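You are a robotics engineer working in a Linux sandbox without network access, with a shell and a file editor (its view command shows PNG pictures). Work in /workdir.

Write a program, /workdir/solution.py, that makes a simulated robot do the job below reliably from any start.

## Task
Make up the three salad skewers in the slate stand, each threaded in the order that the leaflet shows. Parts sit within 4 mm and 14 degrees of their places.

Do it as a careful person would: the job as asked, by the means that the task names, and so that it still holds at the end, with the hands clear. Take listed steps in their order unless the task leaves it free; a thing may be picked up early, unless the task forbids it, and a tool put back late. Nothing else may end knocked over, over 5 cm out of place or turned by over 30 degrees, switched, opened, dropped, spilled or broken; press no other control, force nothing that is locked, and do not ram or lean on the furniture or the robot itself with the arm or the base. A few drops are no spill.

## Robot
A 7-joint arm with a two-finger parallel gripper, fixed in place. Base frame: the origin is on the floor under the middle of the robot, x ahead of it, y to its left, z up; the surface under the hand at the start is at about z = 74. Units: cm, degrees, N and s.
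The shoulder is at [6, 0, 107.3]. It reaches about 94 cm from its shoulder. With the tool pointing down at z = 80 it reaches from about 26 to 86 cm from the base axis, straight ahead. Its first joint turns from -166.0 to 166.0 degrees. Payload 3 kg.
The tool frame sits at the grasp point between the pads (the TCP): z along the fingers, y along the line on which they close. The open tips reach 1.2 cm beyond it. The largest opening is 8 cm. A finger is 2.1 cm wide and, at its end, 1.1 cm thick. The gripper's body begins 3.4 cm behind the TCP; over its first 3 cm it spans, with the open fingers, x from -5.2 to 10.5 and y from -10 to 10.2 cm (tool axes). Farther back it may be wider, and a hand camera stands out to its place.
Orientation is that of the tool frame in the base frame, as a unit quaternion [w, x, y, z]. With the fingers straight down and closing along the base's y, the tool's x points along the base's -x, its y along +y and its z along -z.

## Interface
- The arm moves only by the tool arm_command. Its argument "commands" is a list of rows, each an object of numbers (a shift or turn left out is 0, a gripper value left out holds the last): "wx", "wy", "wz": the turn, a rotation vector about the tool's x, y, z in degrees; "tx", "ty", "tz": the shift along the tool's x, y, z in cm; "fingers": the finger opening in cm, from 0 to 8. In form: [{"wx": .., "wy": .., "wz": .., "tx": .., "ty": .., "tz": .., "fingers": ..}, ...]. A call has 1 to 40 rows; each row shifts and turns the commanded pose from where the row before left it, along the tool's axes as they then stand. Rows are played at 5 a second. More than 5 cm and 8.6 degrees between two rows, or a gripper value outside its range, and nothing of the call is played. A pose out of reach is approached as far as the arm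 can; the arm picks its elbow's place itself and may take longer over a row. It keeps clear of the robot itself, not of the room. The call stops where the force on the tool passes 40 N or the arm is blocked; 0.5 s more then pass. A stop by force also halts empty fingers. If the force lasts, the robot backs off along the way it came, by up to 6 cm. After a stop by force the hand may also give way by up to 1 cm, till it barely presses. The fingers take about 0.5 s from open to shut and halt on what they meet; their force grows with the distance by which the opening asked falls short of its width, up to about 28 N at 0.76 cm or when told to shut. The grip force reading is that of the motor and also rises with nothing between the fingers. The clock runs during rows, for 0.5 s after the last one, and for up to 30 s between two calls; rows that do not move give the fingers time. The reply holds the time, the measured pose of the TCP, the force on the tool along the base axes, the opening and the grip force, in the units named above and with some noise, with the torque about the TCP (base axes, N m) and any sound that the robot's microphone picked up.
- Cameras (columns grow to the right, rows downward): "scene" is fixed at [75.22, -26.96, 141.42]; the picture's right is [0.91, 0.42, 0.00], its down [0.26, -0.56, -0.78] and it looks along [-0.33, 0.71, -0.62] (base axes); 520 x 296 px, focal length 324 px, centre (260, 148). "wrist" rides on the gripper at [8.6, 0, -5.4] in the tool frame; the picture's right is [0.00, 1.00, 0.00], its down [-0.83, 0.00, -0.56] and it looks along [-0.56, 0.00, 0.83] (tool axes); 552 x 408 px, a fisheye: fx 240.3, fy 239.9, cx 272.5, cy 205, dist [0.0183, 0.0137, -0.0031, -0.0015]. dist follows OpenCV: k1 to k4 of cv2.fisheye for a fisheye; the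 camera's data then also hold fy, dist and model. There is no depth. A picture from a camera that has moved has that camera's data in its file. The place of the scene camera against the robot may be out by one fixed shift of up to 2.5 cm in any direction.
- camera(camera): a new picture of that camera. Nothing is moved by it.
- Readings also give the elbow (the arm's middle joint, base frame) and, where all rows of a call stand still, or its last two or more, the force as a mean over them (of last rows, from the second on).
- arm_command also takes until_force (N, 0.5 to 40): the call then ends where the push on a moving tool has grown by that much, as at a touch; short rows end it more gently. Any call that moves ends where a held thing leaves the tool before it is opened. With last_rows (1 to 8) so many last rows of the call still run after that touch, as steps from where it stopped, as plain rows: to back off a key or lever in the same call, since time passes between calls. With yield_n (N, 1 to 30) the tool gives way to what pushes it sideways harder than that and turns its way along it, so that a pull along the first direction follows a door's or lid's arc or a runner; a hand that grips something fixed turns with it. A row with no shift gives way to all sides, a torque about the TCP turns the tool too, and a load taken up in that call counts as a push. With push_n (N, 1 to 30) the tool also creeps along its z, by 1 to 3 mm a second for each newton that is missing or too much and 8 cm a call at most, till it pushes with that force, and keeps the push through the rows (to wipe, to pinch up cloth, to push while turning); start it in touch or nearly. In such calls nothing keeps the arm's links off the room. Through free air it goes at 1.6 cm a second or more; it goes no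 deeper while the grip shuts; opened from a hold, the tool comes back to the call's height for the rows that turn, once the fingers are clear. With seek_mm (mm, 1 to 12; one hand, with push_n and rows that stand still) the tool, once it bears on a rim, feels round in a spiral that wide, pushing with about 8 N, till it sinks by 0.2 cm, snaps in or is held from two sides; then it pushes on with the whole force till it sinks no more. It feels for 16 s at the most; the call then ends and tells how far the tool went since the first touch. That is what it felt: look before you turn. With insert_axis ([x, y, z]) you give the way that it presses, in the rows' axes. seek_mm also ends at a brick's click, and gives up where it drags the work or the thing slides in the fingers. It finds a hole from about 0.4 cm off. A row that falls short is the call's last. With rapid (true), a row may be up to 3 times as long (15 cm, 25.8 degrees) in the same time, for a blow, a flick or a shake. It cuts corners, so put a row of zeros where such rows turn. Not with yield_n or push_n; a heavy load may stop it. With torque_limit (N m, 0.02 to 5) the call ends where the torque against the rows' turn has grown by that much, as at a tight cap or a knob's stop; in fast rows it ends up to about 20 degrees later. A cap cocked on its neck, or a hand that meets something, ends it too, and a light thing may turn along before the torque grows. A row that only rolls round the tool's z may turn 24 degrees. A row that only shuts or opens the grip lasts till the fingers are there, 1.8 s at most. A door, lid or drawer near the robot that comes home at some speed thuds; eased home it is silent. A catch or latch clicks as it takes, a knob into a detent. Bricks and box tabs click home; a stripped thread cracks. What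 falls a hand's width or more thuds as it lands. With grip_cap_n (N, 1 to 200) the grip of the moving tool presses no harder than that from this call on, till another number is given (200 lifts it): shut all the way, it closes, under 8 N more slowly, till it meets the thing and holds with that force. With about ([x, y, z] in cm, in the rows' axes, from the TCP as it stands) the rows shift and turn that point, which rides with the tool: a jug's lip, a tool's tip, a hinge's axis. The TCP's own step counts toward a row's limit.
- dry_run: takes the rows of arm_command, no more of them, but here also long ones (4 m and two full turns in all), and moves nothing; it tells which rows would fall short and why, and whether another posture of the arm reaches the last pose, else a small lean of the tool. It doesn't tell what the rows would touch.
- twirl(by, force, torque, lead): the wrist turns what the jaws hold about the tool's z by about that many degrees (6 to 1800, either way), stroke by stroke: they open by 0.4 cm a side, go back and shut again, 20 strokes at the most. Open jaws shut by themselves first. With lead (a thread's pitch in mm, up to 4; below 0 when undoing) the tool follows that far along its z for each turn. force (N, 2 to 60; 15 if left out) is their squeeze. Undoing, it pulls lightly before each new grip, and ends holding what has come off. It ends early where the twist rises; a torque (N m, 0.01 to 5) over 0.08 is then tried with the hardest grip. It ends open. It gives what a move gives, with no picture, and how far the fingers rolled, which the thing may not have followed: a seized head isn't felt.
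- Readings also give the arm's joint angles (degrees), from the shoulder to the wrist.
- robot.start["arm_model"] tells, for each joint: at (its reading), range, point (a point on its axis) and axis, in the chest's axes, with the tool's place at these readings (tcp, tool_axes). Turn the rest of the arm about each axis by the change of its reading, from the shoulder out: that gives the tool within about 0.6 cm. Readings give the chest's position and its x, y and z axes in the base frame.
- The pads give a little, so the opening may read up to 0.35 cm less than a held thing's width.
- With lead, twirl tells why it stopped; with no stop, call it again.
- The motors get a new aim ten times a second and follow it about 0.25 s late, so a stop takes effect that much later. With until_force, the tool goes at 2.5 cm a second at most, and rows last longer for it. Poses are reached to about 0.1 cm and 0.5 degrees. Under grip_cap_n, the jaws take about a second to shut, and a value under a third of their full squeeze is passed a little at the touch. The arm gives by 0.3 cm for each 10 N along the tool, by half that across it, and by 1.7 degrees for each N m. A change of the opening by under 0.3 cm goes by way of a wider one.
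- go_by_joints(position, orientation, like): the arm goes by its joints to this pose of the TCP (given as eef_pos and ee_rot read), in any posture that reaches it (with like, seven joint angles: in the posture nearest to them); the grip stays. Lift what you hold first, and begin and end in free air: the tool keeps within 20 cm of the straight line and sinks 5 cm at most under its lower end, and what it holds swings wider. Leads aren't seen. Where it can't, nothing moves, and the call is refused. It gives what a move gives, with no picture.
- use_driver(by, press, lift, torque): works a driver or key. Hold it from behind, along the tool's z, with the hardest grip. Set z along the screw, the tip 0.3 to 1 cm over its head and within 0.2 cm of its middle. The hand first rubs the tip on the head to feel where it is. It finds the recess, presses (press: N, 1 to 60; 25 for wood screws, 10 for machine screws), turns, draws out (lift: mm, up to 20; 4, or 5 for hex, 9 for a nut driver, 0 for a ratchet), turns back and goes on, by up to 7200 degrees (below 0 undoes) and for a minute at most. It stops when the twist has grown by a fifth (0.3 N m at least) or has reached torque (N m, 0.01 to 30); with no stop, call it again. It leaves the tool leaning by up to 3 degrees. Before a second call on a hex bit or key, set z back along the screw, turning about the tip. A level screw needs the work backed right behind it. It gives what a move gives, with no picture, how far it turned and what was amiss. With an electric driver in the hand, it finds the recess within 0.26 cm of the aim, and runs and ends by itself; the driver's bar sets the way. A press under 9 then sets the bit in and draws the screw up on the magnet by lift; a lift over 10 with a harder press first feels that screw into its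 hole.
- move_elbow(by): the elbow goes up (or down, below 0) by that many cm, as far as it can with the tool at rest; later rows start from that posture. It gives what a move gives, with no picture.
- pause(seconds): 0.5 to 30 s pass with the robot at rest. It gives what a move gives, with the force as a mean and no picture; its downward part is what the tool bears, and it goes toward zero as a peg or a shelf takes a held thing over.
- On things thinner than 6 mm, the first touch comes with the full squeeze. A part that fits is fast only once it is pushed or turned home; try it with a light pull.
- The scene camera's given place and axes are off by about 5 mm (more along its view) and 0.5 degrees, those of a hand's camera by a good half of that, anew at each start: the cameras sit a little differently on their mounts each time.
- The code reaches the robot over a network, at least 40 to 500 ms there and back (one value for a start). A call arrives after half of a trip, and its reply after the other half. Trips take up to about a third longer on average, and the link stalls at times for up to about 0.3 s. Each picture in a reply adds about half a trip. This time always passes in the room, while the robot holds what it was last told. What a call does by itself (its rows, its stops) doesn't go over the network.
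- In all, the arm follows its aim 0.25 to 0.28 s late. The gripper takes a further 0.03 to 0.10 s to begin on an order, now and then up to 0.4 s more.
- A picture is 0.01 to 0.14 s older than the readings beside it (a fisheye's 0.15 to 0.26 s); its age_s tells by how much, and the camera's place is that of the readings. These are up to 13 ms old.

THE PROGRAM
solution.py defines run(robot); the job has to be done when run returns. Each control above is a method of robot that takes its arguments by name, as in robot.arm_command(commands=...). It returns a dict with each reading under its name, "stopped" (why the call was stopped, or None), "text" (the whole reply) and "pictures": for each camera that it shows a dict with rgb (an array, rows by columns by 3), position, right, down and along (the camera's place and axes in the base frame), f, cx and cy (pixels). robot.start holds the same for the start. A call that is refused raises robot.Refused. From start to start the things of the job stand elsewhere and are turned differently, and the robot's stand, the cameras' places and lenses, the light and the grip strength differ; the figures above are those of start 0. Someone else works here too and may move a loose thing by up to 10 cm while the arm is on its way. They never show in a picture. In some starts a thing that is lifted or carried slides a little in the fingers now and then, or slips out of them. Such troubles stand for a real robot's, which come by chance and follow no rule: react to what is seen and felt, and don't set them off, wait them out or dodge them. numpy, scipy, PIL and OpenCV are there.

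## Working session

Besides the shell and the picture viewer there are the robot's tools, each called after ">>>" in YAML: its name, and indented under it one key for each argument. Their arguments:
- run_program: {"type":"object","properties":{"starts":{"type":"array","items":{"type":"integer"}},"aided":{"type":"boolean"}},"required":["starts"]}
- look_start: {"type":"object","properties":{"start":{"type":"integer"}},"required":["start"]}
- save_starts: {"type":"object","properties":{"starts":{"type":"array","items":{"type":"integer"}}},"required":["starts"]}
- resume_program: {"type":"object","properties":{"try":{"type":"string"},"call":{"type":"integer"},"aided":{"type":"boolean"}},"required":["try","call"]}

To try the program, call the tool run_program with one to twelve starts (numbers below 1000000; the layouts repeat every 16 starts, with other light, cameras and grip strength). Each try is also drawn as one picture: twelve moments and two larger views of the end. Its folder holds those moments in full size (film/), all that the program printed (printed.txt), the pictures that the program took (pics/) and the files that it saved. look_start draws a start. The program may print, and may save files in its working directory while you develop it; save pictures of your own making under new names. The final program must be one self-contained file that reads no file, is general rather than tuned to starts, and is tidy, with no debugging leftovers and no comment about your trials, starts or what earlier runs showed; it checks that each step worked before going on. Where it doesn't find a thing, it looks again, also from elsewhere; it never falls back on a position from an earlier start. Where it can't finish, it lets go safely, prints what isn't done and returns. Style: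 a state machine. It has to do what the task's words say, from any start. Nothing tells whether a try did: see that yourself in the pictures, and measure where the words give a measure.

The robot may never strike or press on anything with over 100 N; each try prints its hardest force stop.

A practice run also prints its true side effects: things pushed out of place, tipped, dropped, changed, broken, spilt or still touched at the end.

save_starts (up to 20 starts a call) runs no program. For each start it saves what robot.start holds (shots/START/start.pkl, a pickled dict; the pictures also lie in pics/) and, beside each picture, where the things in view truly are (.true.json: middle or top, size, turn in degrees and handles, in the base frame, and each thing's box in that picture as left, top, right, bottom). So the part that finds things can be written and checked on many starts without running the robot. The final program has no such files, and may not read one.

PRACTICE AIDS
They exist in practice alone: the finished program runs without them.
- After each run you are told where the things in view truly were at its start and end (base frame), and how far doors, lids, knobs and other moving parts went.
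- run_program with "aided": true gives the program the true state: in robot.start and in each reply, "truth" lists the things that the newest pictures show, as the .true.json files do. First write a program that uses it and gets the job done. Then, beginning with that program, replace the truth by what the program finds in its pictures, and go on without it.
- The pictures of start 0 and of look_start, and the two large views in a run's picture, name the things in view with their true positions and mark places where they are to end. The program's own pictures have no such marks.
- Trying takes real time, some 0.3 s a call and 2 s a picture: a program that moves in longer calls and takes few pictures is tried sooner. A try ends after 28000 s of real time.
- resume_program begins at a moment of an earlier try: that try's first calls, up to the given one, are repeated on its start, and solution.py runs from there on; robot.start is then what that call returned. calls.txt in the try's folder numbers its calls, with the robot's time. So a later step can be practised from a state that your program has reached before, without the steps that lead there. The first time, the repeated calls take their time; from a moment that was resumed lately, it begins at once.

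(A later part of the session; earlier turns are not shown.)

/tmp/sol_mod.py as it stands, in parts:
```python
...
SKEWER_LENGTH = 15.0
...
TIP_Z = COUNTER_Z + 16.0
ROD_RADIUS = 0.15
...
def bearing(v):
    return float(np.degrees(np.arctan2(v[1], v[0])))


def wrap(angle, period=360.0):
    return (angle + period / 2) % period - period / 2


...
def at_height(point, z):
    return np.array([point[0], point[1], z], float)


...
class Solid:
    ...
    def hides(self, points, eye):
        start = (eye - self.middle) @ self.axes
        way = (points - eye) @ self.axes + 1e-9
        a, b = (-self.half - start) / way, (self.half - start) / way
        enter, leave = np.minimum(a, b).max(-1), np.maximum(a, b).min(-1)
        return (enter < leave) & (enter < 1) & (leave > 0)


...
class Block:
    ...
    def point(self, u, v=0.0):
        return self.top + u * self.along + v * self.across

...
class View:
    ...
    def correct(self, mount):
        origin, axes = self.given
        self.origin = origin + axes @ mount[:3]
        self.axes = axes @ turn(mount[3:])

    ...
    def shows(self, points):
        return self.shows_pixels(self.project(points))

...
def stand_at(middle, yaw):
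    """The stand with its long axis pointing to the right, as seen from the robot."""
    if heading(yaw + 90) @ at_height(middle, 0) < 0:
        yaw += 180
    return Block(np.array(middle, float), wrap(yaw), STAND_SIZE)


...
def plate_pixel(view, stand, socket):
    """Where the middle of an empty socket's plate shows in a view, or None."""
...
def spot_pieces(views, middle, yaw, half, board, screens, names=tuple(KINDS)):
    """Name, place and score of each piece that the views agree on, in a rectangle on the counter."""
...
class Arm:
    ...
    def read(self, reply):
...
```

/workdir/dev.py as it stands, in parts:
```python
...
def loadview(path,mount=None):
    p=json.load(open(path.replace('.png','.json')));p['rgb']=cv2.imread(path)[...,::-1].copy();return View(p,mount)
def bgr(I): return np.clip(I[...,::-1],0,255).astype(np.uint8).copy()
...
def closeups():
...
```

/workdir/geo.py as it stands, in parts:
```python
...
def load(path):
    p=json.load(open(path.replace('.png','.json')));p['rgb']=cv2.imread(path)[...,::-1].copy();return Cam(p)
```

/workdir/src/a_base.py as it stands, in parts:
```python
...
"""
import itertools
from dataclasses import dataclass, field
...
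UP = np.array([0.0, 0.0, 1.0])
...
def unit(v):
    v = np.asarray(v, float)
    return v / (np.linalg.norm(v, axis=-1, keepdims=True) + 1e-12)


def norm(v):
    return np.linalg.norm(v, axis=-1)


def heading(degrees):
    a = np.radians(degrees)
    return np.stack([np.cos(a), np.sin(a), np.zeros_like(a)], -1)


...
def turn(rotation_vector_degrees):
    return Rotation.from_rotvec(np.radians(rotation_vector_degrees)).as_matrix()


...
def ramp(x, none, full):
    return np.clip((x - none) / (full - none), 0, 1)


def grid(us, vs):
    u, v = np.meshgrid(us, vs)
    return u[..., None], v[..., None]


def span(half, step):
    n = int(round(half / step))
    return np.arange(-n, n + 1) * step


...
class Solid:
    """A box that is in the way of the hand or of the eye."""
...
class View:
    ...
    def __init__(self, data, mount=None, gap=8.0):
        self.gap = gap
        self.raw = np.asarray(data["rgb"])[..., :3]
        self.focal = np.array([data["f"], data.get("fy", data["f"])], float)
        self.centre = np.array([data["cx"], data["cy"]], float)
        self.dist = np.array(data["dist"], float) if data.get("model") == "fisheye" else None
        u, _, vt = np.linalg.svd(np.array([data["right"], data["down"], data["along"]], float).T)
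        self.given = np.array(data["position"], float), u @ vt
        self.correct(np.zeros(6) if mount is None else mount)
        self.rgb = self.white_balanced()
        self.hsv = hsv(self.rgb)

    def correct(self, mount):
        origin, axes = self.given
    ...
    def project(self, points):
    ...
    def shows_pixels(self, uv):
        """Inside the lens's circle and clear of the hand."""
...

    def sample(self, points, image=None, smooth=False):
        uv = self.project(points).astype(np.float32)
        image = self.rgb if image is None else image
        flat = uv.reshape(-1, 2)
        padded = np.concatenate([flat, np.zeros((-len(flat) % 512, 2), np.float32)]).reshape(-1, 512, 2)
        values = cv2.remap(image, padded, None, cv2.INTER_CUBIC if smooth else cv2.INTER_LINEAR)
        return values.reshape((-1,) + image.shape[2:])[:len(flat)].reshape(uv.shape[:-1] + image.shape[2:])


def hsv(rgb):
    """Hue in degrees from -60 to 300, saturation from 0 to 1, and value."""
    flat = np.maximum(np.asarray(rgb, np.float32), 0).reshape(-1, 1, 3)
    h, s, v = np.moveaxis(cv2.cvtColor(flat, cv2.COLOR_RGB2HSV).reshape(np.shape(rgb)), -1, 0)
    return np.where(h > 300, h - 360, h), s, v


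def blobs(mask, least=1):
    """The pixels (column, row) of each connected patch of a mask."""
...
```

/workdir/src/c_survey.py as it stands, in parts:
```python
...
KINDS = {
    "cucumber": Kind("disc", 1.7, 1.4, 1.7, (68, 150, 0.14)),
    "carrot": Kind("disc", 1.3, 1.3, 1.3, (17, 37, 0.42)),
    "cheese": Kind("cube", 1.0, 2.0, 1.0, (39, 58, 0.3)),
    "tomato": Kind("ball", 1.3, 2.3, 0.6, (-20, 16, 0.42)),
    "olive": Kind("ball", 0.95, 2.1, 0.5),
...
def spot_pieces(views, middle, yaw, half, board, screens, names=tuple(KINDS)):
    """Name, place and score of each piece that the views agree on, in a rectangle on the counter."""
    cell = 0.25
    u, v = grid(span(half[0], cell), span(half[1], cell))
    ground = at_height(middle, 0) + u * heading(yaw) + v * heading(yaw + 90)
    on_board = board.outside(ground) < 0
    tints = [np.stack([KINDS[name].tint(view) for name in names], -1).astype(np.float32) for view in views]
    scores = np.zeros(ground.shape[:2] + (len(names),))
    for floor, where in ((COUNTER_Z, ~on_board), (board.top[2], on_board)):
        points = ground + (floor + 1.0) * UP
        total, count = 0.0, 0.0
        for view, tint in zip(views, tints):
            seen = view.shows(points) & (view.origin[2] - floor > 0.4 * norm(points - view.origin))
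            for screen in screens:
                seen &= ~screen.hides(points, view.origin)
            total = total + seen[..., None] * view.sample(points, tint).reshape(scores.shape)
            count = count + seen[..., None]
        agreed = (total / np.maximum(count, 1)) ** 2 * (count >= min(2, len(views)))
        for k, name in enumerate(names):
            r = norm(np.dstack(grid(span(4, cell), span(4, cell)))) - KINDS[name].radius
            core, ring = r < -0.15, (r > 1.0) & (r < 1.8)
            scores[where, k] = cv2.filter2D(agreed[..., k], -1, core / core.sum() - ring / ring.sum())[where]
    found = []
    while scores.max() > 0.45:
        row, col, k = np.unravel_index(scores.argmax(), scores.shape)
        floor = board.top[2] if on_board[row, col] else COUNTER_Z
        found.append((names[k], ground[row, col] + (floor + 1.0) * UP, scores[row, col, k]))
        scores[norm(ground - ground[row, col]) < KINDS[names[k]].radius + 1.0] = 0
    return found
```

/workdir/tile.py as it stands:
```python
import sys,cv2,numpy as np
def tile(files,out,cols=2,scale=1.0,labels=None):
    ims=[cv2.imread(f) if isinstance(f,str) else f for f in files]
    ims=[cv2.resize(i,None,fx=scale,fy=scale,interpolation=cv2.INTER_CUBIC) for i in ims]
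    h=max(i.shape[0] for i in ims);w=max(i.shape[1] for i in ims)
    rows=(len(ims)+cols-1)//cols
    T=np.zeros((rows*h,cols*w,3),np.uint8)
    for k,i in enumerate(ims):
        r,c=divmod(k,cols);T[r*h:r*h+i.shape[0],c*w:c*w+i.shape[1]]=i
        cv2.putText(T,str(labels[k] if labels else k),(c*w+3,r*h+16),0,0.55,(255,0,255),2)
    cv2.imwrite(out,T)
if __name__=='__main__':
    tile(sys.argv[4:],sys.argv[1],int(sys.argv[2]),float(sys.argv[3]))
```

View /workdir/v/o.png

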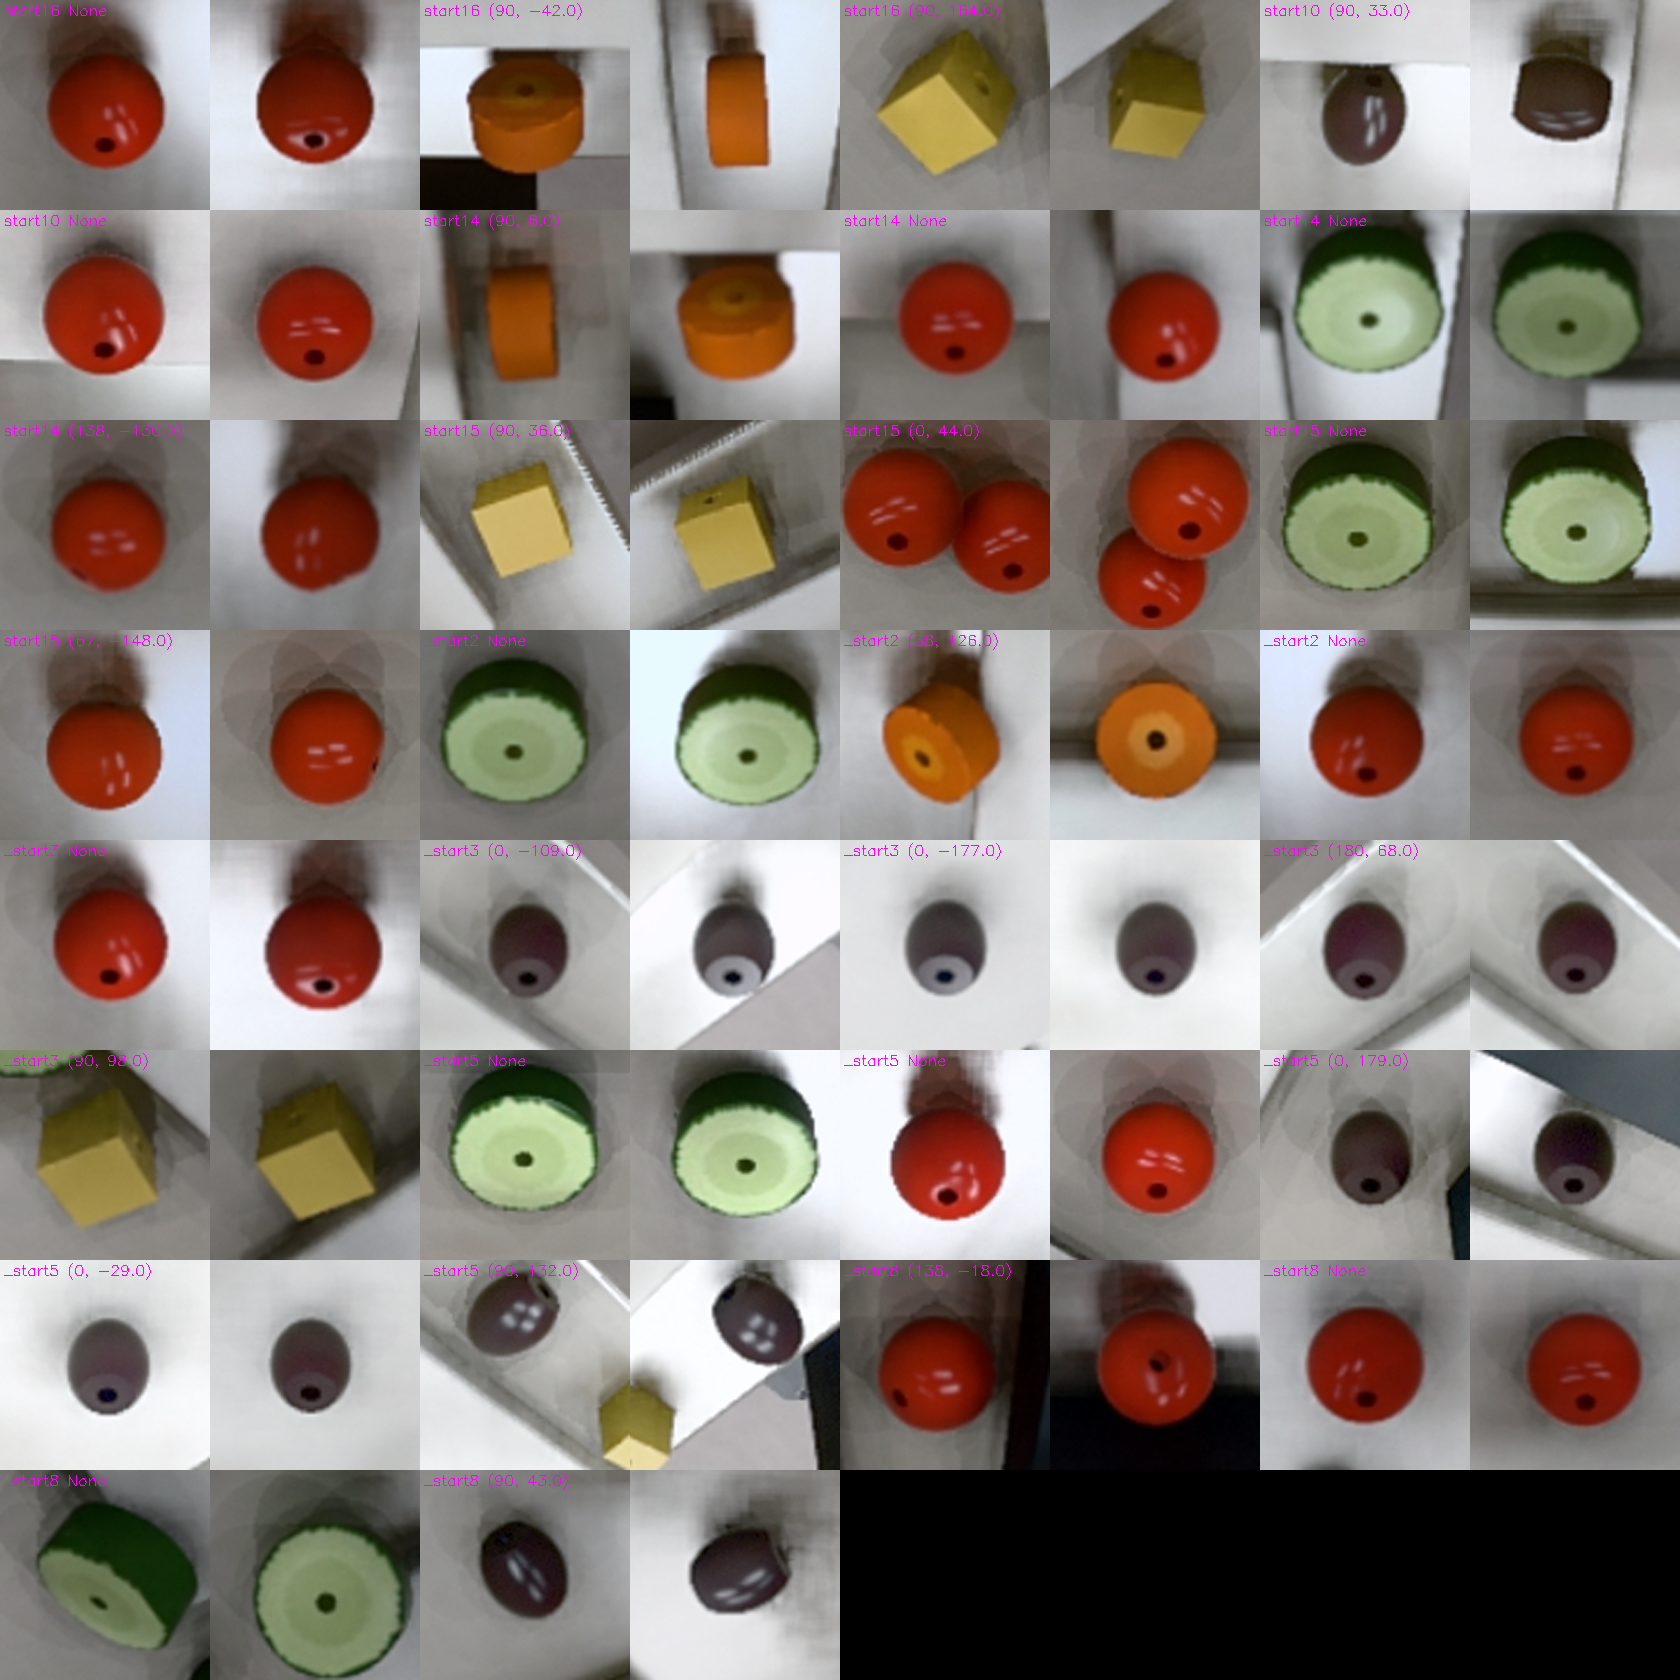

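```bash
cd /workdir; cat > src/d_fine.py <<'E'


# ---------------------------------------------------------------- the exact lie of a piece

@dataclass
class Piece:
    """A piece of food; the last column of axes runs along its bore."""
    name: str
    middle: np.ndarray
    axes: np.ndarray = field(default_factory=lambda: np.eye(3))

    @property
    def kind(self):
        return KINDS[self.name]

    @property
    def bore(self):
        return self.axes[:, 2] * (1 if self.axes[2, 2] >= 0 else -1)

    @property
    def tilt(self):
        return float(np.degrees(np.arccos(min(self.bore[2], 1.0))))

    def surface(self):
        return self.middle + surface_points(self.kind) @ self.axes.T

    def solid(self):
        kind = self.kind
        return Solid(self.middle, self.axes, np.array([kind.radius, kind.radius, kind.height / 2]))

    def changed(self, by):
        return Piece(self.name, self.middle + by[:3], turn(by[3:]) @ self.axes)


@functools.lru_cache
def surface_points(kind):
    if kind.shape == "cube":
        return np.array(list(itertools.product((-1, 1), repeat=3))) * kind.radius
    levels = np.array([-1, 1] if kind.shape == "disc" else [-1, -0.8, -0.55, -0.28, 0, 0.28, 0.55, 0.8, 1])
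    radii = np.sqrt(kind.radius ** 2 - (kind.radius ** 2 - kind.end_radius ** 2) * levels ** 2)
    return np.vstack([r * heading(np.arange(0, 360, 15.0)) + level * kind.height / 2 * UP
                      for r, level in zip(radii, levels)])


def axes_along(bore):
    side = unit(np.cross(bore, [0.62, 0.78, 0.09]))
    return np.stack([side, np.cross(bore, side), bore], -1)


def outside_outline(view, piece, pixels):
    """How many pixels each of these pixels lies outside the piece's outline in a view."""
    corners = view.project(piece.surface())
    corners = corners[cv2.convexHull(corners.astype(np.float32), returnPoints=False)[:, 0]]
    sides = unit(np.roll(corners, -1, 0) - corners)
    normals = np.c_[sides[:, 1], -sides[:, 0]]
    return (pixels @ normals.T - (corners * normals).sum(1)).max(1)


def edge_pixels(view, piece, leeway):
    """The piece's edge as the view shows it, within so many cm of the outline that is expected."""
    middle = view.project(piece.middle)
    per_cm = view.focal[0] / norm(piece.middle - view.origin)
    radii = np.arange(0, (1.8 * piece.kind.radius + leeway) * per_cm + 6, 0.5)
    rays = heading(np.arange(0, 360, 6.0))[:, None, :2]
    pixels = middle + rays * radii[:, None]
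    tint = read_pixels(view.tint(piece.name), pixels)
    colour = np.log(read_pixels(view.rgb, pixels) + 25)
    step = norm(ndimage.gaussian_filter1d(colour, 1.2, axis=1, order=1))
    inner, outer = (ndimage.uniform_filter1d(np.roll(tint, shift, 1), 5, axis=1) for shift in (5, -5))
    near = np.abs(outside_outline(view, piece, pixels.reshape(-1, 2))).reshape(tint.shape) < leeway * per_cm
    strength = step * inner * (1 - 0.85 * outer) * near
    peak = strength.argmax(1)
    weights = (np.abs(np.arange(len(radii)) - peak[:, None]) <= 3) * step ** 2
    found = middle + rays[:, 0] * ((weights @ radii) / (weights.sum(1) + 1e-12))[:, None]
    return found[(strength.max(1) > 0.03) & view.shows_pixels(found)]


def bore_contrast(view, mouths, normals):
    """How much darker than all around it a view is at places where a bore may open."""
    ring = heading(np.arange(0, 360, 30.0))
    marks = np.vstack([0.38 * ring, 0.11 * ring[::2]])
    shade = np.log(view.sample(mouths[..., None, :] + marks @ np.swapaxes(axes_along(normals), -1, -2), view.hsv[2]) + 8)
    return shade[..., :12].reshape(shade.shape[:-1] + (4, 3)).mean(-1).min(-1) - shade[..., 12:].mean(-1)


def facing_end(view, piece):
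    """The mouth of the bore that is turned to the camera, its direction, and how squarely it is."""
    facing = piece.bore @ unit(view.origin - piece.middle)
    normal = piece.bore * np.sign(facing)
    return piece.middle + normal * piece.kind.height / 2, normal, abs(facing)


def bore_pixel(view, piece, leeway=0.35):
    """Where the bore's mouth shows, or None."""
    mouth, normal, facing = facing_end(view, piece)
    if facing < 0.25:
        return None
    u, v = grid(span(leeway, 0.035), span(leeway, 0.035))
    points = mouth + np.concatenate([u, v], -1) @ axes_along(normal)[:, :2].T
    contrast = bore_contrast(view, points, normal)
    if contrast.max() < 0.12:
        return None
    weights = np.maximum(contrast - 0.6 * contrast.max(), 0)
    return view.project(np.tensordot(weights, points, 2) / weights.sum())


def fitted(piece, views, edges, mouths, trust):
    """The piece moved to match edges and mouths; trust is how far each of its six values may be off."""
    def errors(x):
        moved = piece.changed(x * trust)
        parts = [outside_outline(view, moved, edge) / 1.2 for view, edge in zip(views, edges)]
        parts += [np.tile(view.project(facing_end(view, moved)[0]) - uv, 4) / 0.8
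                  for view, uv in zip(views, mouths) if uv is not None]
        return np.concatenate(parts + [x])

    trust = np.asarray(trust, float)
    fit = least_squares(errors, np.zeros(6), loss="cauchy", max_nfev=30, ftol=1e-4)
    return piece.changed(fit.x * trust), fit.cost


def likely_bore(views, piece):
    """The direction from a round piece's middle in which the views show a mouth most plainly."""
    k = np.arange(3000) + 0.5
    z = 1 - 2 * k / len(k)
    normals = heading(137.508 * k) * np.sqrt(1 - z * z)[:, None] + z[:, None] * UP
    scores = 0.0
    for view in views:
        facing = normals @ unit(view.origin - piece.middle)
        ends = normals * np.sign(facing)[:, None]
        contrast = bore_contrast(view, piece.middle + ends * piece.kind.height / 2, ends)
        scores = scores + np.clip(contrast - 0.1, -0.1, 0.5) * ramp(np.abs(facing), 0.15, 0.4)
    return normals[scores.argmax()]


def measure_piece(views, name, place):
    """The lie of the piece near a place, and in how many views its bore shows; None if there is none."""
    loose, none = (1, 1, 0.5, 60, 60, 60), [None] * len(views)
    rough = Piece(name, place)
    edges = [edge_pixels(view, rough, 1.3) for view in views]
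    if rough.kind.shape == "cube":
        starts = [turn(yaw * UP) for yaw in (0, 30, 60)]
    else:
        starts = [np.eye(3)] + [turn(tilt * heading(yaw)) for tilt, yaw in
                                ((90, 0), (90, 45), (90, 90), (90, 135), (45, 0), (45, 90), (45, 180), (45, 270))]
    rough, _ = min((fitted(Piece(name, place, axes), views, edges, none, loose) for axes in starts),
                   key=lambda result: result[1])
    edges = [edge_pixels(view, rough, 0.35) for view in views]
    rough, _ = fitted(rough, views, edges, none, loose)
    if rough.kind.shape == "cube":
        starts = [np.roll(rough.axes, k, 1) for k in range(3)]
    else:
        starts = [rough.axes, np.eye(3), axes_along(likely_bore(views, rough))]
    best = None
    for axes in starts:
        piece = Piece(name, rough.middle, axes)
        mouths = [bore_pixel(view, piece) for view in views]
        piece, cost = fitted(piece, views, edges, mouths, (1, 1, 0.5, 30, 30, 30))
        shown = 0
        for view in views:
            mouth, normal, facing = facing_end(view, piece)
            contrast = bore_contrast(view, mouth, normal) if facing > 0.2 else 0.0
            cost -= 40 * (min(contrast, 0.4) - 0.12) * ramp(facing, 0.2, 0.5)
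            shown += contrast > 0.12
        if best is None or cost < best[0]:
            best = cost, piece, shown
    cost, piece, shown = best
    matched = np.mean([(np.abs(outside_outline(view, piece, edge)) < 1.5).sum() / 60
                       for view, edge in zip(views, edges)])
    return piece, shown, matched, cost
E
python3 - <<'E'
s=open('src/a_base.py').read()
s=s.replace("import itertools","import functools\nimport itertools")
a=s.index('    def sample(self'); b=s.index('def hsv(')
s=s[:a]+'''    def sample(self, points, image=None, smooth=False):
        return read_pixels(self.rgb if image is None else image, self.project(points), smooth)

    def tint(self, name):
        if name not in self.tints:
            self.tints[name] = KINDS[name].tint(self).astype(np.float32)
        return self.tints[name]


def read_pixels(image, pixels, smooth=False):
    flat = pixels.reshape(-1, 2).astype(np.float32)
    padded = np.concatenate([flat, np.zeros((-len(flat) % 512, 2), np.float32)]).reshape(-1, 512, 2)
    values = cv2.remap(image, padded, None, cv2.INTER_CUBIC if smooth else cv2.INTER_LINEAR)
    return values.reshape((-1,) + image.shape[2:])[:len(flat)].reshape(pixels.shape[:-1] + image.shape[2:])


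'''+s[b:]
s=s.replace("        self.hsv = hsv(self.rgb)\n","        self.hsv = hsv(self.rgb)\n        self.tints = {}\n")
open('src/a_base.py','w').write(s)
s=open('src/c_survey.py').read()
s=s.replace("np.stack([KINDS[name].tint(view) for name in names], -1).astype(np.float32)","np.stack([view.tint(name) for name in names], -1)")
open('src/c_survey.py','w').write(s)
E
cat >> dev.py <<'E'
def draw_piece(w,p,edge=None,half=45,size=210):
    u,v=w.project(p.middle).astype(int); I=np.pad(w.rgb,((60,60),(60,60),(0,0)))[v-half+60:v+half+60,u-half+60:u+half+60]
    if p.name=='olive': I=255*(I/255)**.6
    k=size/(2*half); I=cv2.resize(bgr(I),(size,size),interpolation=cv2.INTER_CUBIC); f=lambda q:((q-[u-half,v-half]+.5)*k-.5)
    cv2.polylines(I,[(cv2.convexHull(f(w.project(p.surface())).astype(np.float32))*16).astype(np.int32)],True,(255,255,0),1,cv2.LINE_AA,4)
    m,n,fc=facing_end(w,p); cv2.circle(I,tuple((f(w.project(m))*16).astype(int)),30,(255,0,255),-1,cv2.LINE_AA,4)
    if edge is not None:
        for e in edge: cv2.circle(I,tuple(f(e).round().astype(int)),1,(0,0,0),-1)
    return I
def sheet(ims,cols,path='/workdir/v/o.png'):
    ims=list(ims)
    while len(ims)%cols: ims.append(ims[0]*0)
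    cv2.imwrite(path,np.vstack([np.hstack(ims[i:i+cols]) for i in range(0,len(ims),cols)]))
E
cat > t10.py <<'E'
from dev import *
import time
C=closeups(); ims=[]; E={}
for c in C:
    t=c['truth']; V=[loadview(f,c['mount']) for f in c['files']]; t0=time.time()
    p,shown,matched,cost=measure_piece(V,c['name'],c['c'])
    tt=t and min(t['tilt'],180-t['tilt']); err=p.middle-t['centre'] if t else np.zeros(3)
    bad=shown<2 or matched<.75 or abs(p.tilt-(tt or 0))>5 or norm(err[:2])>.15 or p.tilt>8
    if t and tt==0: E.setdefault(c['name'],[]).append(np.r_[err,p.tilt,matched]); E.setdefault(c['dir'][-7:],[]).append(np.r_[err,p.tilt,matched])
    if bad:
        print(c['dir'][-7:],c['name'],tt,'tilt %.0f'%p.tilt,shown,'%.2f %.0f'%(matched,cost),err,'%.1fs'%(time.time()-t0))
        I=np.hstack([draw_piece(w,p,edge_pixels(w,p,.35)) for w in V]); cv2.putText(I,c['dir'][-7:]+' %s %.0f'%(tt,p.tilt),(3,15),0,.5,(255,0,255)); ims.append(I)
for k,e in E.items(): print(k,np.mean(e,0),np.std(e,0))
sheet(ims[:32],4)
E
python3 t10.py
```

```text
start16 carrot 90 tilt 89 1 0.82 28 [ 0.07 -0.05 -0.16] 1.6s
start16 cucumber 0 tilt 5 2 0.94 -3 [ 0.04 -0.1  -0.13] 1.5s
start16 cheese 90 tilt 89 0 0.87 27 [ 0.09 -0.06 -0.16] 0.3s
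start10 olive 90 tilt 89 1 0.78 14 [ 0.04 -0.07 -0.11] 1.8s
start14 carrot 90 tilt 90 0 0.79 41 [-0.06  0.03 -0.13] 1.1s
start14 carrot 0 tilt 7 2 0.78 12 [-0.1   0.07 -0.02] 1.1s
start14 tomato 42 tilt 52 0 0.99 6 [-0.07  0.04 -0.1 ] 1.2s
start15 carrot 0 tilt 2 2 0.94 2 [0.02 0.16 0.01] 1.3s
start15 olive 0 tilt 0 2 0.84 -8 [0.1  0.12 0.08] 1.2s
start15 olive 0 tilt 1 2 0.89 -6 [0.11 0.13 0.08] 1.2s
start15 cucumber 0 tilt 5 2 0.68 24 [0.07 0.08 0.  ] 1.2s
start15 cheese 90 tilt 88 0 0.97 13 [ 0.08  0.17 -0.03] 0.3s
start15 tomato 0 tilt 0 2 0.93 -16 [-0.11 -2.47  0.05] 1.5s
start15 cheese 0 tilt 71 0 0.63 43 [-0.01  0.2   0.09] 0.3s
start15 tomato 67 tilt 70 0 0.91 16 [0.12 0.12 0.02] 1.1s
_start2 tomato 0 tilt 1 2 1.00 -18 [-0.08  0.14  0.04] 1.7s
_start2 carrot 38 tilt 42 2 0.87 1 [-0.03  0.12 -0.04] 1.6s
_start3 cheese 90 tilt 89 0 0.72 38 [-0.12 -0.06 -0.02] 0.3s
_start5 olive 90 tilt 58 1 0.19 53 [-0.02 -0.08  1.72] 1.4s
_start8 tomato 42 tilt 45 2 0.84 1 [0.02 0.   0.01] 1.0s
_start8 cucumber 0 tilt 6 2 0.93 1 [ 0.09  0.   -0.06] 1.2s
_start8 cucumber None tilt 39 2 0.81 5 [0. 0. 0.] 1.4s
_start8 olive 90 tilt 86 1 0.82 24 [ 0.09  0.04 -0.04] 1.4s
cheese [-0.    0.02 -0.07  4.83  0.92] [ 0.07  0.08  0.06 14.83  0.1 ]
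start16 [ 0.05 -0.09 -0.1   1.57  0.93] [0.03 0.03 0.04 1.36 0.07]
cucumber [-0.   -0.01 -0.07  2.59  0.94] [0.07 0.08 0.06 1.61 0.07]
olive [0.01 0.01 0.02 0.57 0.9 ] [0.08 0.09 0.05 0.28 0.06]
tomato [-0.01 -0.2   0.    0.44  0.97] [0.07 0.66 0.03 0.28 0.05]
carrot [ 0.    0.01 -0.05  2.5   0.92] [0.07 0.08 0.04 1.34 0.06]
start10 [ 0.07 -0.03 -0.1   1.24  0.96] [0.04 0.03 0.05 0.9  0.04]
start14 [-0.1   0.07 -0.02  1.71  0.9 ] [0.02 0.02 0.04 1.79 0.06]
start15 [ 0.05 -0.11  0.03  7.72  0.88] [ 0.06  0.75  0.04 20.08  0.12]
_start2 [-0.05  0.09 -0.01  1.43  0.92] [0.02 0.04 0.04 1.25 0.08]
_start3 [-0.05 -0.08 -0.03  1.62  0.93] [0.01 0.04 0.04 1.24 0.06]
_start5 [-0.06 -0.02 -0.02  1.79  0.96] [0.02 0.02 0.04 1.18 0.05]
_start8 [ 0.09  0.01 -0.02  2.03  0.93] [0.03 0.03 0.04 1.56 0.05]
```

View /workdir/v/o.png

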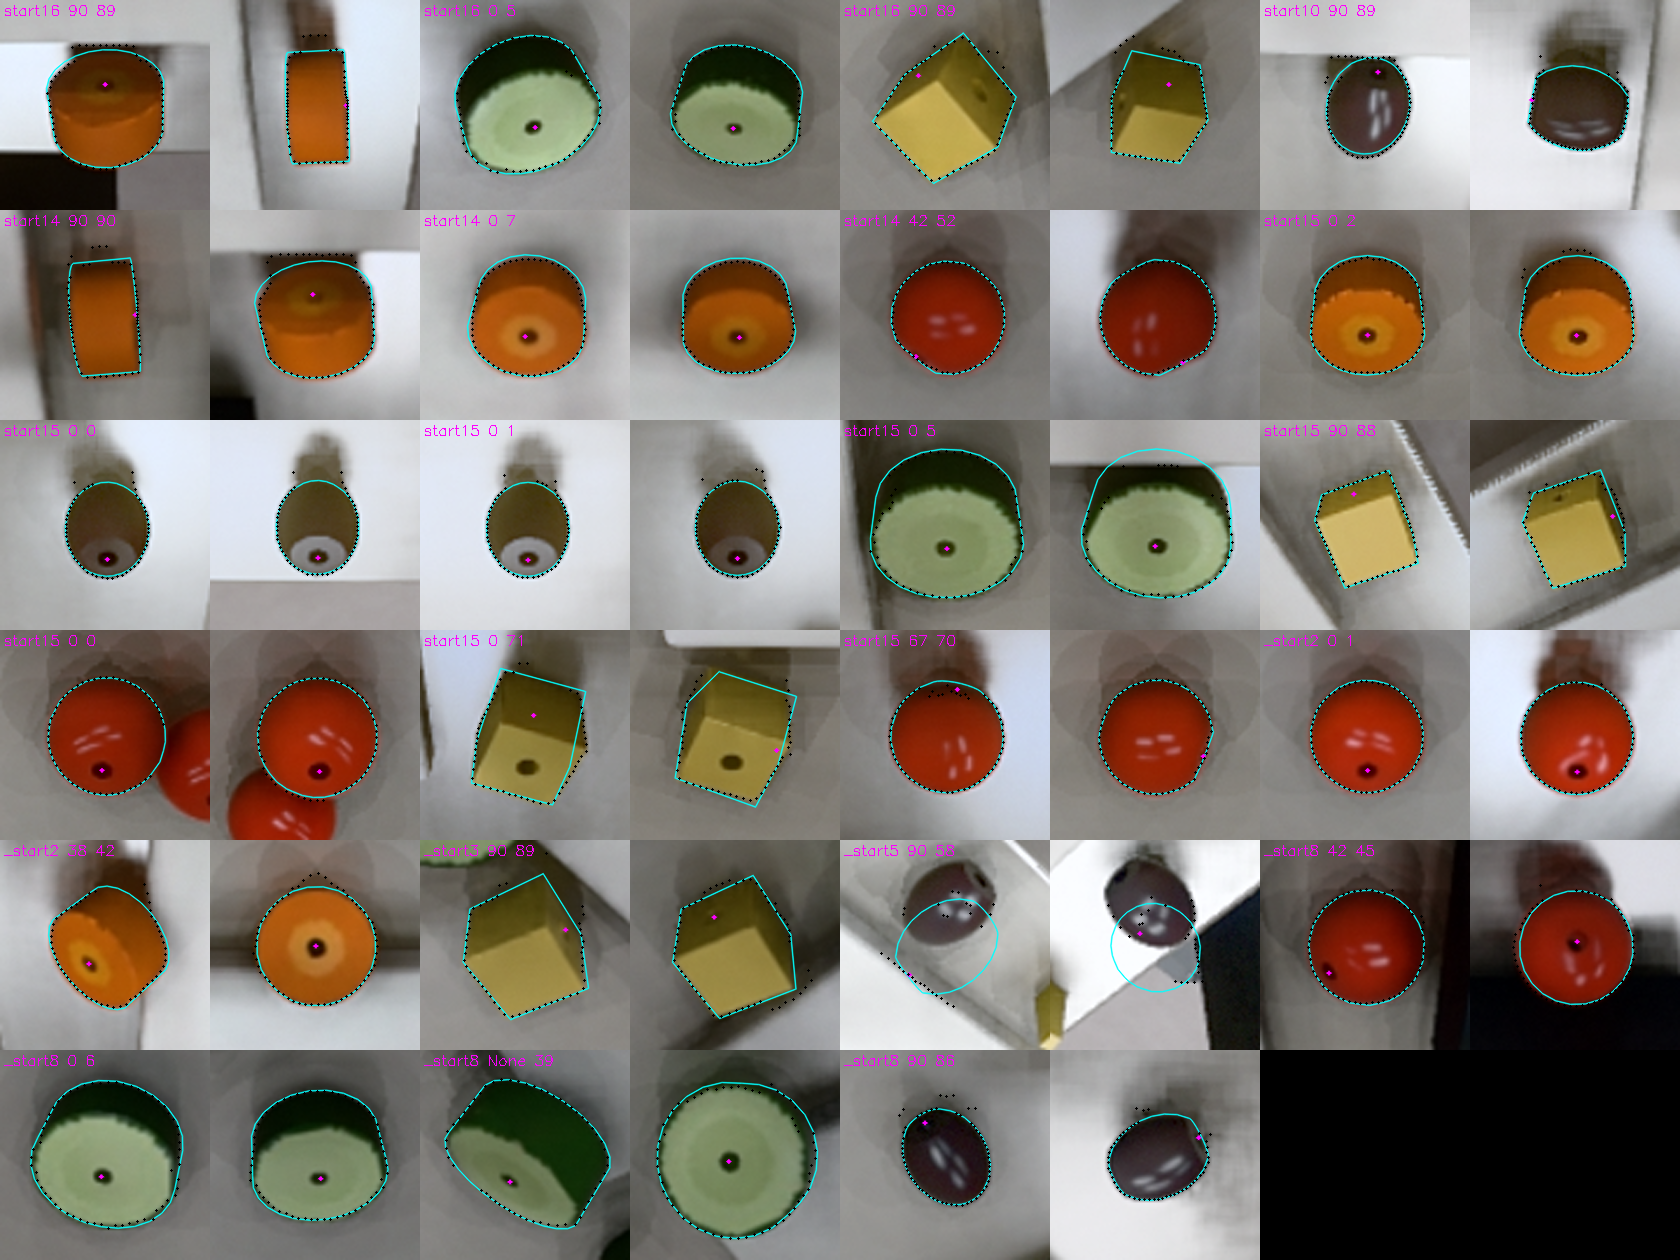

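```bash
cd /workdir; cat > t11.py <<'E'
from dev import *
C=closeups()
for d in sorted(set(c['dir'] for c in C)):
    obs=[]
    for c in C:
        t=c['truth']
        if c['dir']!=d or not t or t['tilt']!=0: continue
        fl=74 if t['centre'][2]<75.5 else 75.2; P=np.r_[t['centre'][:2],fl+KINDS[c['name']].height/2]
        for f in c['files']:
            w=loadview(f,c['mount']); p=Piece(c['name'],P); uv=bore_pixel(w,p)
            if uv is not None: obs.append((w,uv,facing_end(w,p)[0]))
        mount=c['mount']; st=c['blocks'][0]
    files=sorted(glob.glob(d+'/pics/*_wrist.png'))[1:7]; CV=[loadview(f,mount) for f in files]
    seen=[(w,k,plate_pixel(w,st,k)) for w in CV for k in range(3)]; seen=[s for s in seen if s[2] is not None]
    def err(x,wo):
        for w,_,_ in obs: w.correct(x[:6])
        for w in CV: w.correct(x[:6])
        b=stand_at(x[6:9],x[9])
        return np.r_[np.ravel([w.project(P+x[10:13])-uv for w,uv,P in obs])/.6,np.ravel([w.project(b.point((k-1)*8))-uv for w,k,uv in seen])/.2,x[10:13]/wo]
    for wo in (1e-3,1):
        r=least_squares(err,np.r_[mount,st.top,st.yaw,0,0,0],args=(wo,),loss='soft_l1')
        print(d[-7:],len(obs),'dm',r.x[:6]-mount,'world',r.x[10:],'z',r.x[8].round(2),'cost %.1f'%r.cost)
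    print('      yaws',sorted(set(int(round(bearing(w.axes[:,0])/15)*15) for w,_,_ in obs)), 'stand',st.top)
E
python3 t11.py
```

```text
start16 24 dm [ 0.04  0.16 -0.05  0.33 -0.08 -0.71] world [ 0. -0. -0.] z 77.4 cost 60.0
start16 24 dm [ 0.   -0.03  0.01 -0.06 -0.01 -0.07] world [ 0.04 -0.09 -0.15] z 77.37 cost 14.6
      yaws [-180, -150, -135, -60, -45, 30, 45, 75, 90, 120, 135, 165] stand [31.85 52.93 77.37]
start10 26 dm [-0.04  0.11 -0.04  0.23  0.08  0.07] world [ 0. -0. -0.] z 77.36 cost 61.2
start10 26 dm [-0.08 -0.02  0.01 -0.06  0.17 -0.1 ] world [ 0.08 -0.03 -0.12] z 77.34 cost 21.0
      yaws [-135, -45, 45, 135] stand [28.34 56.51 77.34]
start14 22 dm [-0.14 -0.01 -0.03 -0.05  0.33 -0.79] world [-0.  0. -0.] z 77.46 cost 58.3
start14 22 dm [-0.03 -0.02 -0.   -0.04  0.06 -0.32] world [-0.09  0.06 -0.04] z 77.43 cost 11.9
      yaws [-180, -90, 0, 90, 180] stand [54.88 35.04 77.43]
start15 22 dm [ 0.02 -0.1  -0.   -0.22 -0.04  0.26] world [0. 0. 0.] z 77.35 cost 76.3
start15 22 dm [ 0.   -0.06 -0.01 -0.15 -0.    0.18] world [ 0.07  0.11 -0.05] z 77.35 cost 26.1
      yaws [-165, -135, -45, 45, 105, 135] stand [14.21 49.59 77.34]
_start2 24 dm [-0.1  -0.02 -0.01 -0.07  0.22 -0.6 ] world [-0.  0. -0.] z 77.37 cost 59.0
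_start2 24 dm [ 0.03 -0.03 -0.   -0.07 -0.07  0.1 ] world [-0.06  0.1  -0.05] z 77.35 cost 20.1
      yaws [-165, -105, 45, 75, 135, 165] stand [24.71 53.14 77.35]
_start3 24 dm [-0.04  0.09 -0.07  0.17  0.08  0.07] world [-0. -0. -0.] z 77.4 cost 58.5
_start3 24 dm [ 0.02  0.04  0.    0.09 -0.04  0.06] world [-0.05 -0.09 -0.02] z 77.36 cost 18.3
      yaws [-180, -135, -90, -45, 45, 90, 135, 180] stand [24.69 59.98 77.37]
_start5 24 dm [-0.04  0.06 -0.03  0.12  0.08  0.03] world [-0. -0. -0.] z 77.39 cost 38.2
_start5 24 dm [ 0.03 -0.    0.   -0.   -0.06  0.13] world [-0.07 -0.03 -0.03] z 77.37 cost 15.2
      yaws [-180, -90, 60, 75, 90, 165, 180] stand [21.16 56.54 77.37]
_start8 22 dm [ 0.1   0.01 -0.    0.02 -0.24  0.63] world [ 0. -0. -0.] z 77.37 cost 34.0
_start8 22 dm [ 0.03 -0.02  0.01 -0.04 -0.07  0.23] world [ 0.07  0.   -0.04] z 77.37 cost 14.2
      yaws [-150, -135, -45, 45, 105, 135] stand [28.34 49.48 77.38]
```

```bash
cd /workdir; python3 - <<'E'
s=open('src/d_fine.py').read()
a=s.index('def measure_piece(')
s=s[:a]+'''def outline_match(view, piece, edge):
    """The share of a piece's outline along which the view shows its edge."""
    return (np.abs(outside_outline(view, piece, edge)) < 1.6).sum() / EDGE_RAYS


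def bore_evidence(views, piece):
    """From below 0 (views that face the bore show none) to 1 for each view that shows it plainly."""
    total = 0.0
    for view in views:
        mouth, normal, facing = facing_end(view, piece)
        if facing > 0.2:
            total += (np.clip(bore_contrast(view, mouth, normal), 0, 0.3) - 0.05) * 4 * ramp(facing, 0.2, 0.5)
    return total


def best_fit(views, starts, edges, trust, with_bore=False):
    results = []
    for start in starts:
        mouths = [bore_pixel(view, start) if with_bore else None for view in views]
        piece, cost = fitted(start, views, edges, mouths, trust)
        results.append((cost - (15 * bore_evidence(views, piece) if with_bore else 0), piece))
    return min(results, key=lambda result: result[0])[1]


def measure_upright(views, name, place):
    """The piece near a place, if it stands with its bore upright; else None."""
    trust = (1, 1, 0.5, 0.01, 0.01, 45)
    starts = [Piece(name, place, turn(yaw * UP)) for yaw in ((0, 30, 60) if name == "cheese" else (0,))]
    piece = best_fit(views, starts, [edge_pixels(view, starts[0], 1.0) for view in views], trust)
    edges = [edge_pixels(view, piece, 0.35) for view in views]
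    piece = best_fit(views, [piece], edges, trust, with_bore=True)
    match = np.mean([outline_match(view, piece, edge) for view, edge in zip(views, edges)])
    return piece if match > 0.62 and bore_evidence(views, piece) > 0.6 * len(views) else None


def measure_tilted(views, name, place):
    """The piece near a place, however it lies; None if the views show no such piece."""
    trust = (1, 1, 0.5, 45, 45, 45)
    flat = [turn(yaw * UP) for yaw in ((0, 30, 60) if name == "cheese" else (0,))]
    leaning = [turn(tilt * heading(yaw)) for tilt, yaws in ((90, range(0, 180, 45)), (40, range(0, 360, 90)))
               for yaw in yaws]
    edges = [edge_pixels(view, Piece(name, place), 1.3) for view in views]
    piece = best_fit(views, [Piece(name, place, axes) for axes in flat + leaning], edges, trust)
    edges = [edge_pixels(view, piece, 0.35) for view in views]
    piece = best_fit(views, [piece], edges, trust)
    if name == "cheese":
        guesses = [np.roll(piece.axes, k, 1) for k in range(3)]
    else:
        guesses = [piece.axes, axes_along(likely_bore(views, piece))]
    piece = best_fit(views, [Piece(name, piece.middle, axes) for axes in guesses], edges, trust, with_bore=True)
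    match = np.mean([outline_match(view, piece, edge) for view, edge in zip(views, edges)])
    return piece if match > 0.55 else None


def coverage(view, piece):
    """The share of the view's pixels inside a piece's outline that have its colour."""
    points = piece.middle + 0.7 * (piece.surface() - piece.middle)
    return float(view.sample(points, view.tint(piece.name)).mean())


# ---------------------------------------------------------------- skewers

@dataclass
class Skewer:
    """The first column of axes runs across the flat handle, the last from the handle to the tip."""
    middle: np.ndarray
    axes: np.ndarray

    @classmethod
    def between(cls, foot, tip, flat):
        up = unit(tip - foot)
        flat = unit(flat - up * (flat @ up))
        return cls((foot + tip) / 2, np.stack([flat, np.cross(up, flat), up], -1))

    @classmethod
    def standing(cls, place, flat):
        return cls.between(at_height(place, TIP_Z - SKEWER_LENGTH), at_height(place, TIP_Z), flat)

    def point(self, from_foot):
        return self.middle + (from_foot - SKEWER_LENGTH / 2) * self.axes[:, 2]

    @property
    def foot(self):
        return self.point(0.0)

    @property
    def tip(self):
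        return self.point(SKEWER_LENGTH)

    def solid(self):
        return Solid(self.middle, self.axes, np.array([0.4, 0.4, SKEWER_LENGTH / 2]))


def rod_offsets(view, skewer, bare_from, screens):
    """A direction across the view, and how far that way the rod's foot and tip lie; None if no rod shows."""
    cell = 0.025
    side = unit(np.cross(skewer.axes[:, 2], view.origin - skewer.tip))
    lengths = np.arange(bare_from, SKEWER_LENGTH - 0.7, 0.1)
    line = skewer.point(lengths[:, None])
    seen = view.shows(line)
    for screen in screens:
        seen &= ~screen.hides(line, view.origin)
    if seen.sum() < 10:
        return None
    across = span(1.8, cell)
    strip = view.sample(line[seen, None] + across[:, None] * side, smooth=True)
    stands_out = np.minimum(*(norm(strip - np.roll(strip, shift, 1)) for shift in (-14, 14)))
    bar = ndimage.uniform_filter1d(np.tanh(stands_out / 20), int(2 * ROD_RADIUS / cell) + 1, axis=1)
    foot, tip = grid(span(0.6, 0.05), span(1.2, cell))
    columns = (foot + (tip - foot) * lengths[seen] / SKEWER_LENGTH - across[0]) / cell
    scores = ndimage.map_coordinates(bar, np.broadcast_arrays(np.arange(len(bar)), columns), order=1).mean(-1)
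    scores = scores - np.median(scores) - 0.25 * foot[..., 0] ** 2
    if scores.max() < 0.15:
        return None
    weights = np.maximum(scores - 0.9 * scores.max(), 0)[..., None]
    return side, np.array([(weights * end).sum() for end in (foot, tip)]) / weights.sum()


def measure_skewer(views, skewer, bare_from=4.5, screens=None):
    """A standing skewer as two views from different sides show it; None if one of them doesn't."""
    for _ in range(2):
        found = [rod_offsets(view, skewer, bare_from, screens[k] if screens else ()) for k, view in enumerate(views)]
        if any(f is None for f in found):
            return None
        sides, offsets = (np.array(column) for column in zip(*found))
        foot, tip = np.c_[np.linalg.lstsq(sides[:, :2], offsets, rcond=None)[0].T, np.zeros(2)]
        skewer = Skewer.between(skewer.foot + foot, skewer.tip + tip, skewer.axes[:, 0])
    return skewer
'''
s=s.replace("heading(np.arange(0, 360, 6.0))[:, None, :2]","heading(np.arange(EDGE_RAYS) * 360.0 / EDGE_RAYS)[:, None, :2]")
s=s.replace("@dataclass\nclass Piece:","EDGE_RAYS = 60\n\n\n@dataclass\nclass Piece:")
s=s.replace("    if contrast.max() < 0.12:","    if contrast.max() < 0.08:")
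open('src/d_fine.py','w').write(s)
E
cat > t10.py <<'E'
from dev import *
import time
C=closeups(); ims=[]; E={}
for c in C:
    t=c['truth']; V=[loadview(f,c['mount']) for f in c['files']]; t0=time.time()
    st,board,holder=c['blocks']
    F=spot_pieces(V,c['c'],0.,(12,12),board,[st.solid(.5),holder.solid(.5)],(c['name'],))
    if not F: print('no spot',c['dir'],c['name']); continue
    place=min(F,key=lambda f:norm(f[1]-c['c']))[1]
    p=measure_upright(V,c['name'],place); up=p is not None
    if not up: p=measure_tilted(V,c['name'],place)
    if p is None: print('none',c['dir'],c['name']); continue
    tt=t and min(t['tilt'],180-t['tilt']); err=p.middle-t['centre'] if t else np.zeros(3)
    bad=not up or abs(p.tilt-(tt or 0))>5 or norm(err[:2])>.25
    if t and tt==0 and up: E.setdefault(c['name'],[]).append(np.r_[err,wrap(bearing(p.axes[:,0])-t['yaw'],90),bore_evidence(V,p)])
    if bad:
        print(c['dir'][-7:],c['name'],tt,'tilt %.0f'%p.tilt,up,'ev %.2f'%bore_evidence(V,p),err,'%.1fs'%(time.time()-t0))
        I=np.hstack([draw_piece(w,p,edge_pixels(w,p,.35)) for w in V]); cv2.putText(I,c['dir'][-7:]+' %s %.0f'%(tt,p.tilt),(3,15),0,.5,(255,0,255)); ims.append(I)
for k,e in E.items(): print(k,np.mean(e,0),np.std(e,0),np.min(e,0)[-1])
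sheet(ims[:32],4)
E
python3 t10.py
cat > t12.py <<'E'
from dev import *
fs=sorted(glob.glob('runs/007_start0/pics/*_wrist.png'))[1:]
mount=pickle.load(open('cache.pkl','rb'))[0]['mount']
K=[np.array([26.15,58.7,90]),np.array([31.8,53.1,90]),np.array([37.4,47.4,90])]
for k in range(6):
  for j in (2,5):
    w=loadview(fs[6*k+j],mount); out=[]
    for P in K:
        r=rod_offsets(w,Skewer.standing(P,heading(-45.)),8 if k>2 else 6,[]); out.append(r and r[1])
    print(k,j,out)
E
python3 t12.py
```

```text
start16 carrot 90 tilt 90 False ev 0.65 [ 0.05 -0.07 -0.17] 1.6s
start16 cheese 90 tilt 89 False ev -0.23 [ 0.09 -0.06 -0.16] 1.3s
start10 olive 90 tilt 89 False ev 1.00 [ 0.04 -0.07 -0.11] 1.9s
start14 carrot 90 tilt 81 False ev -0.14 [-0.08 -0.1  -0.06] 1.5s
start14 tomato 42 tilt 52 False ev 0.00 [-0.07  0.04 -0.1 ] 1.3s
start15 cheese 90 tilt 88 False ev -0.10 [ 0.08  0.17 -0.03] 1.2s
start15 tomato 0 tilt 0 True ev 2.00 [-0.11 -2.48  0.05] 0.2s
start15 tomato 67 tilt 70 False ev 0.04 [0.12 0.12 0.02] 1.6s
_start2 carrot 38 tilt 42 False ev 2.00 [-0.03  0.12 -0.04] 1.3s
_start3 cheese 90 tilt 89 False ev 0.04 [-0.12 -0.06 -0.02] 1.0s
_start5 olive 90 tilt 89 False ev 1.40 [-0.02 -0.01 -0.08] 1.9s
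_start8 tomato 42 tilt 45 False ev 2.00 [0.02 0.   0.01] 1.4s
_start8 cucumber None tilt 40 False ev 1.69 [0. 0. 0.] 1.3s
_start8 olive 90 tilt 83 False ev -0.02 [ 0.09  0.03 -0.05] 1.5s
cheese [-0.    0.01 -0.07  0.23  2.  ] [0.07 0.07 0.05 1.36 0.  ] 2.0
cucumber [ 0.   -0.01 -0.07 -8.22  2.  ] [ 0.07  0.08  0.06 25.47  0.  ] 2.0
olive [ 0.01  0.01  0.02 -2.    2.  ] [ 0.08  0.09  0.05 24.    0.  ] 2.0
tomato [-0.01 -0.2   0.   -0.79  2.  ] [ 0.07  0.66  0.03 25.29  0.  ] 2.0
carrot [ 0.01  0.01 -0.05  0.98  2.  ] [ 0.07  0.08  0.04 21.3   0.  ] 2.0
0 2 [array([0.14, 0.19]), array([0.14, 0.18]), array([0.05, 0.09])]
0 5 [array([0.13, 0.14]), array([0.11, 0.12]), array([-0.02,  0.04])]
1 2 [array([0.09, 0.1 ]), array([0.18, 0.23]), array([0.13, 0.14])]
1 5 [array([0.07, 0.12]), array([0.13, 0.23]), array([0.1 , 0.14])]
2 2 [array([ 0.04, -0.  ]), array([0.08, 0.07]), array([0.23, 0.18])]
2 5 [array([0.09, 0.07]), array([0.1 , 0.12]), array([0.17, 0.19])]
3 2 [array([0.07, 0.13]), array([0.08, 0.19]), array([-0.  ,  0.07])]
3 5 [array([0.1, 0.2]), array([0.18, 0.19]), array([0.  , 0.08])]
4 2 [array([0.07, 0.09]), array([0.15, 0.27]), array([0.07, 0.15])]
4 5 [array([0.05, 0.08]), array([0.18, 0.26]), array([0.09, 0.15])]
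5 2 [array([ 0.06, -0.  ]), array([0.11, 0.13]), array([0.13, 0.16])]
5 5 [array([0.07, 0.06]), array([0.14, 0.2 ]), array([0.16, 0.26])]
```

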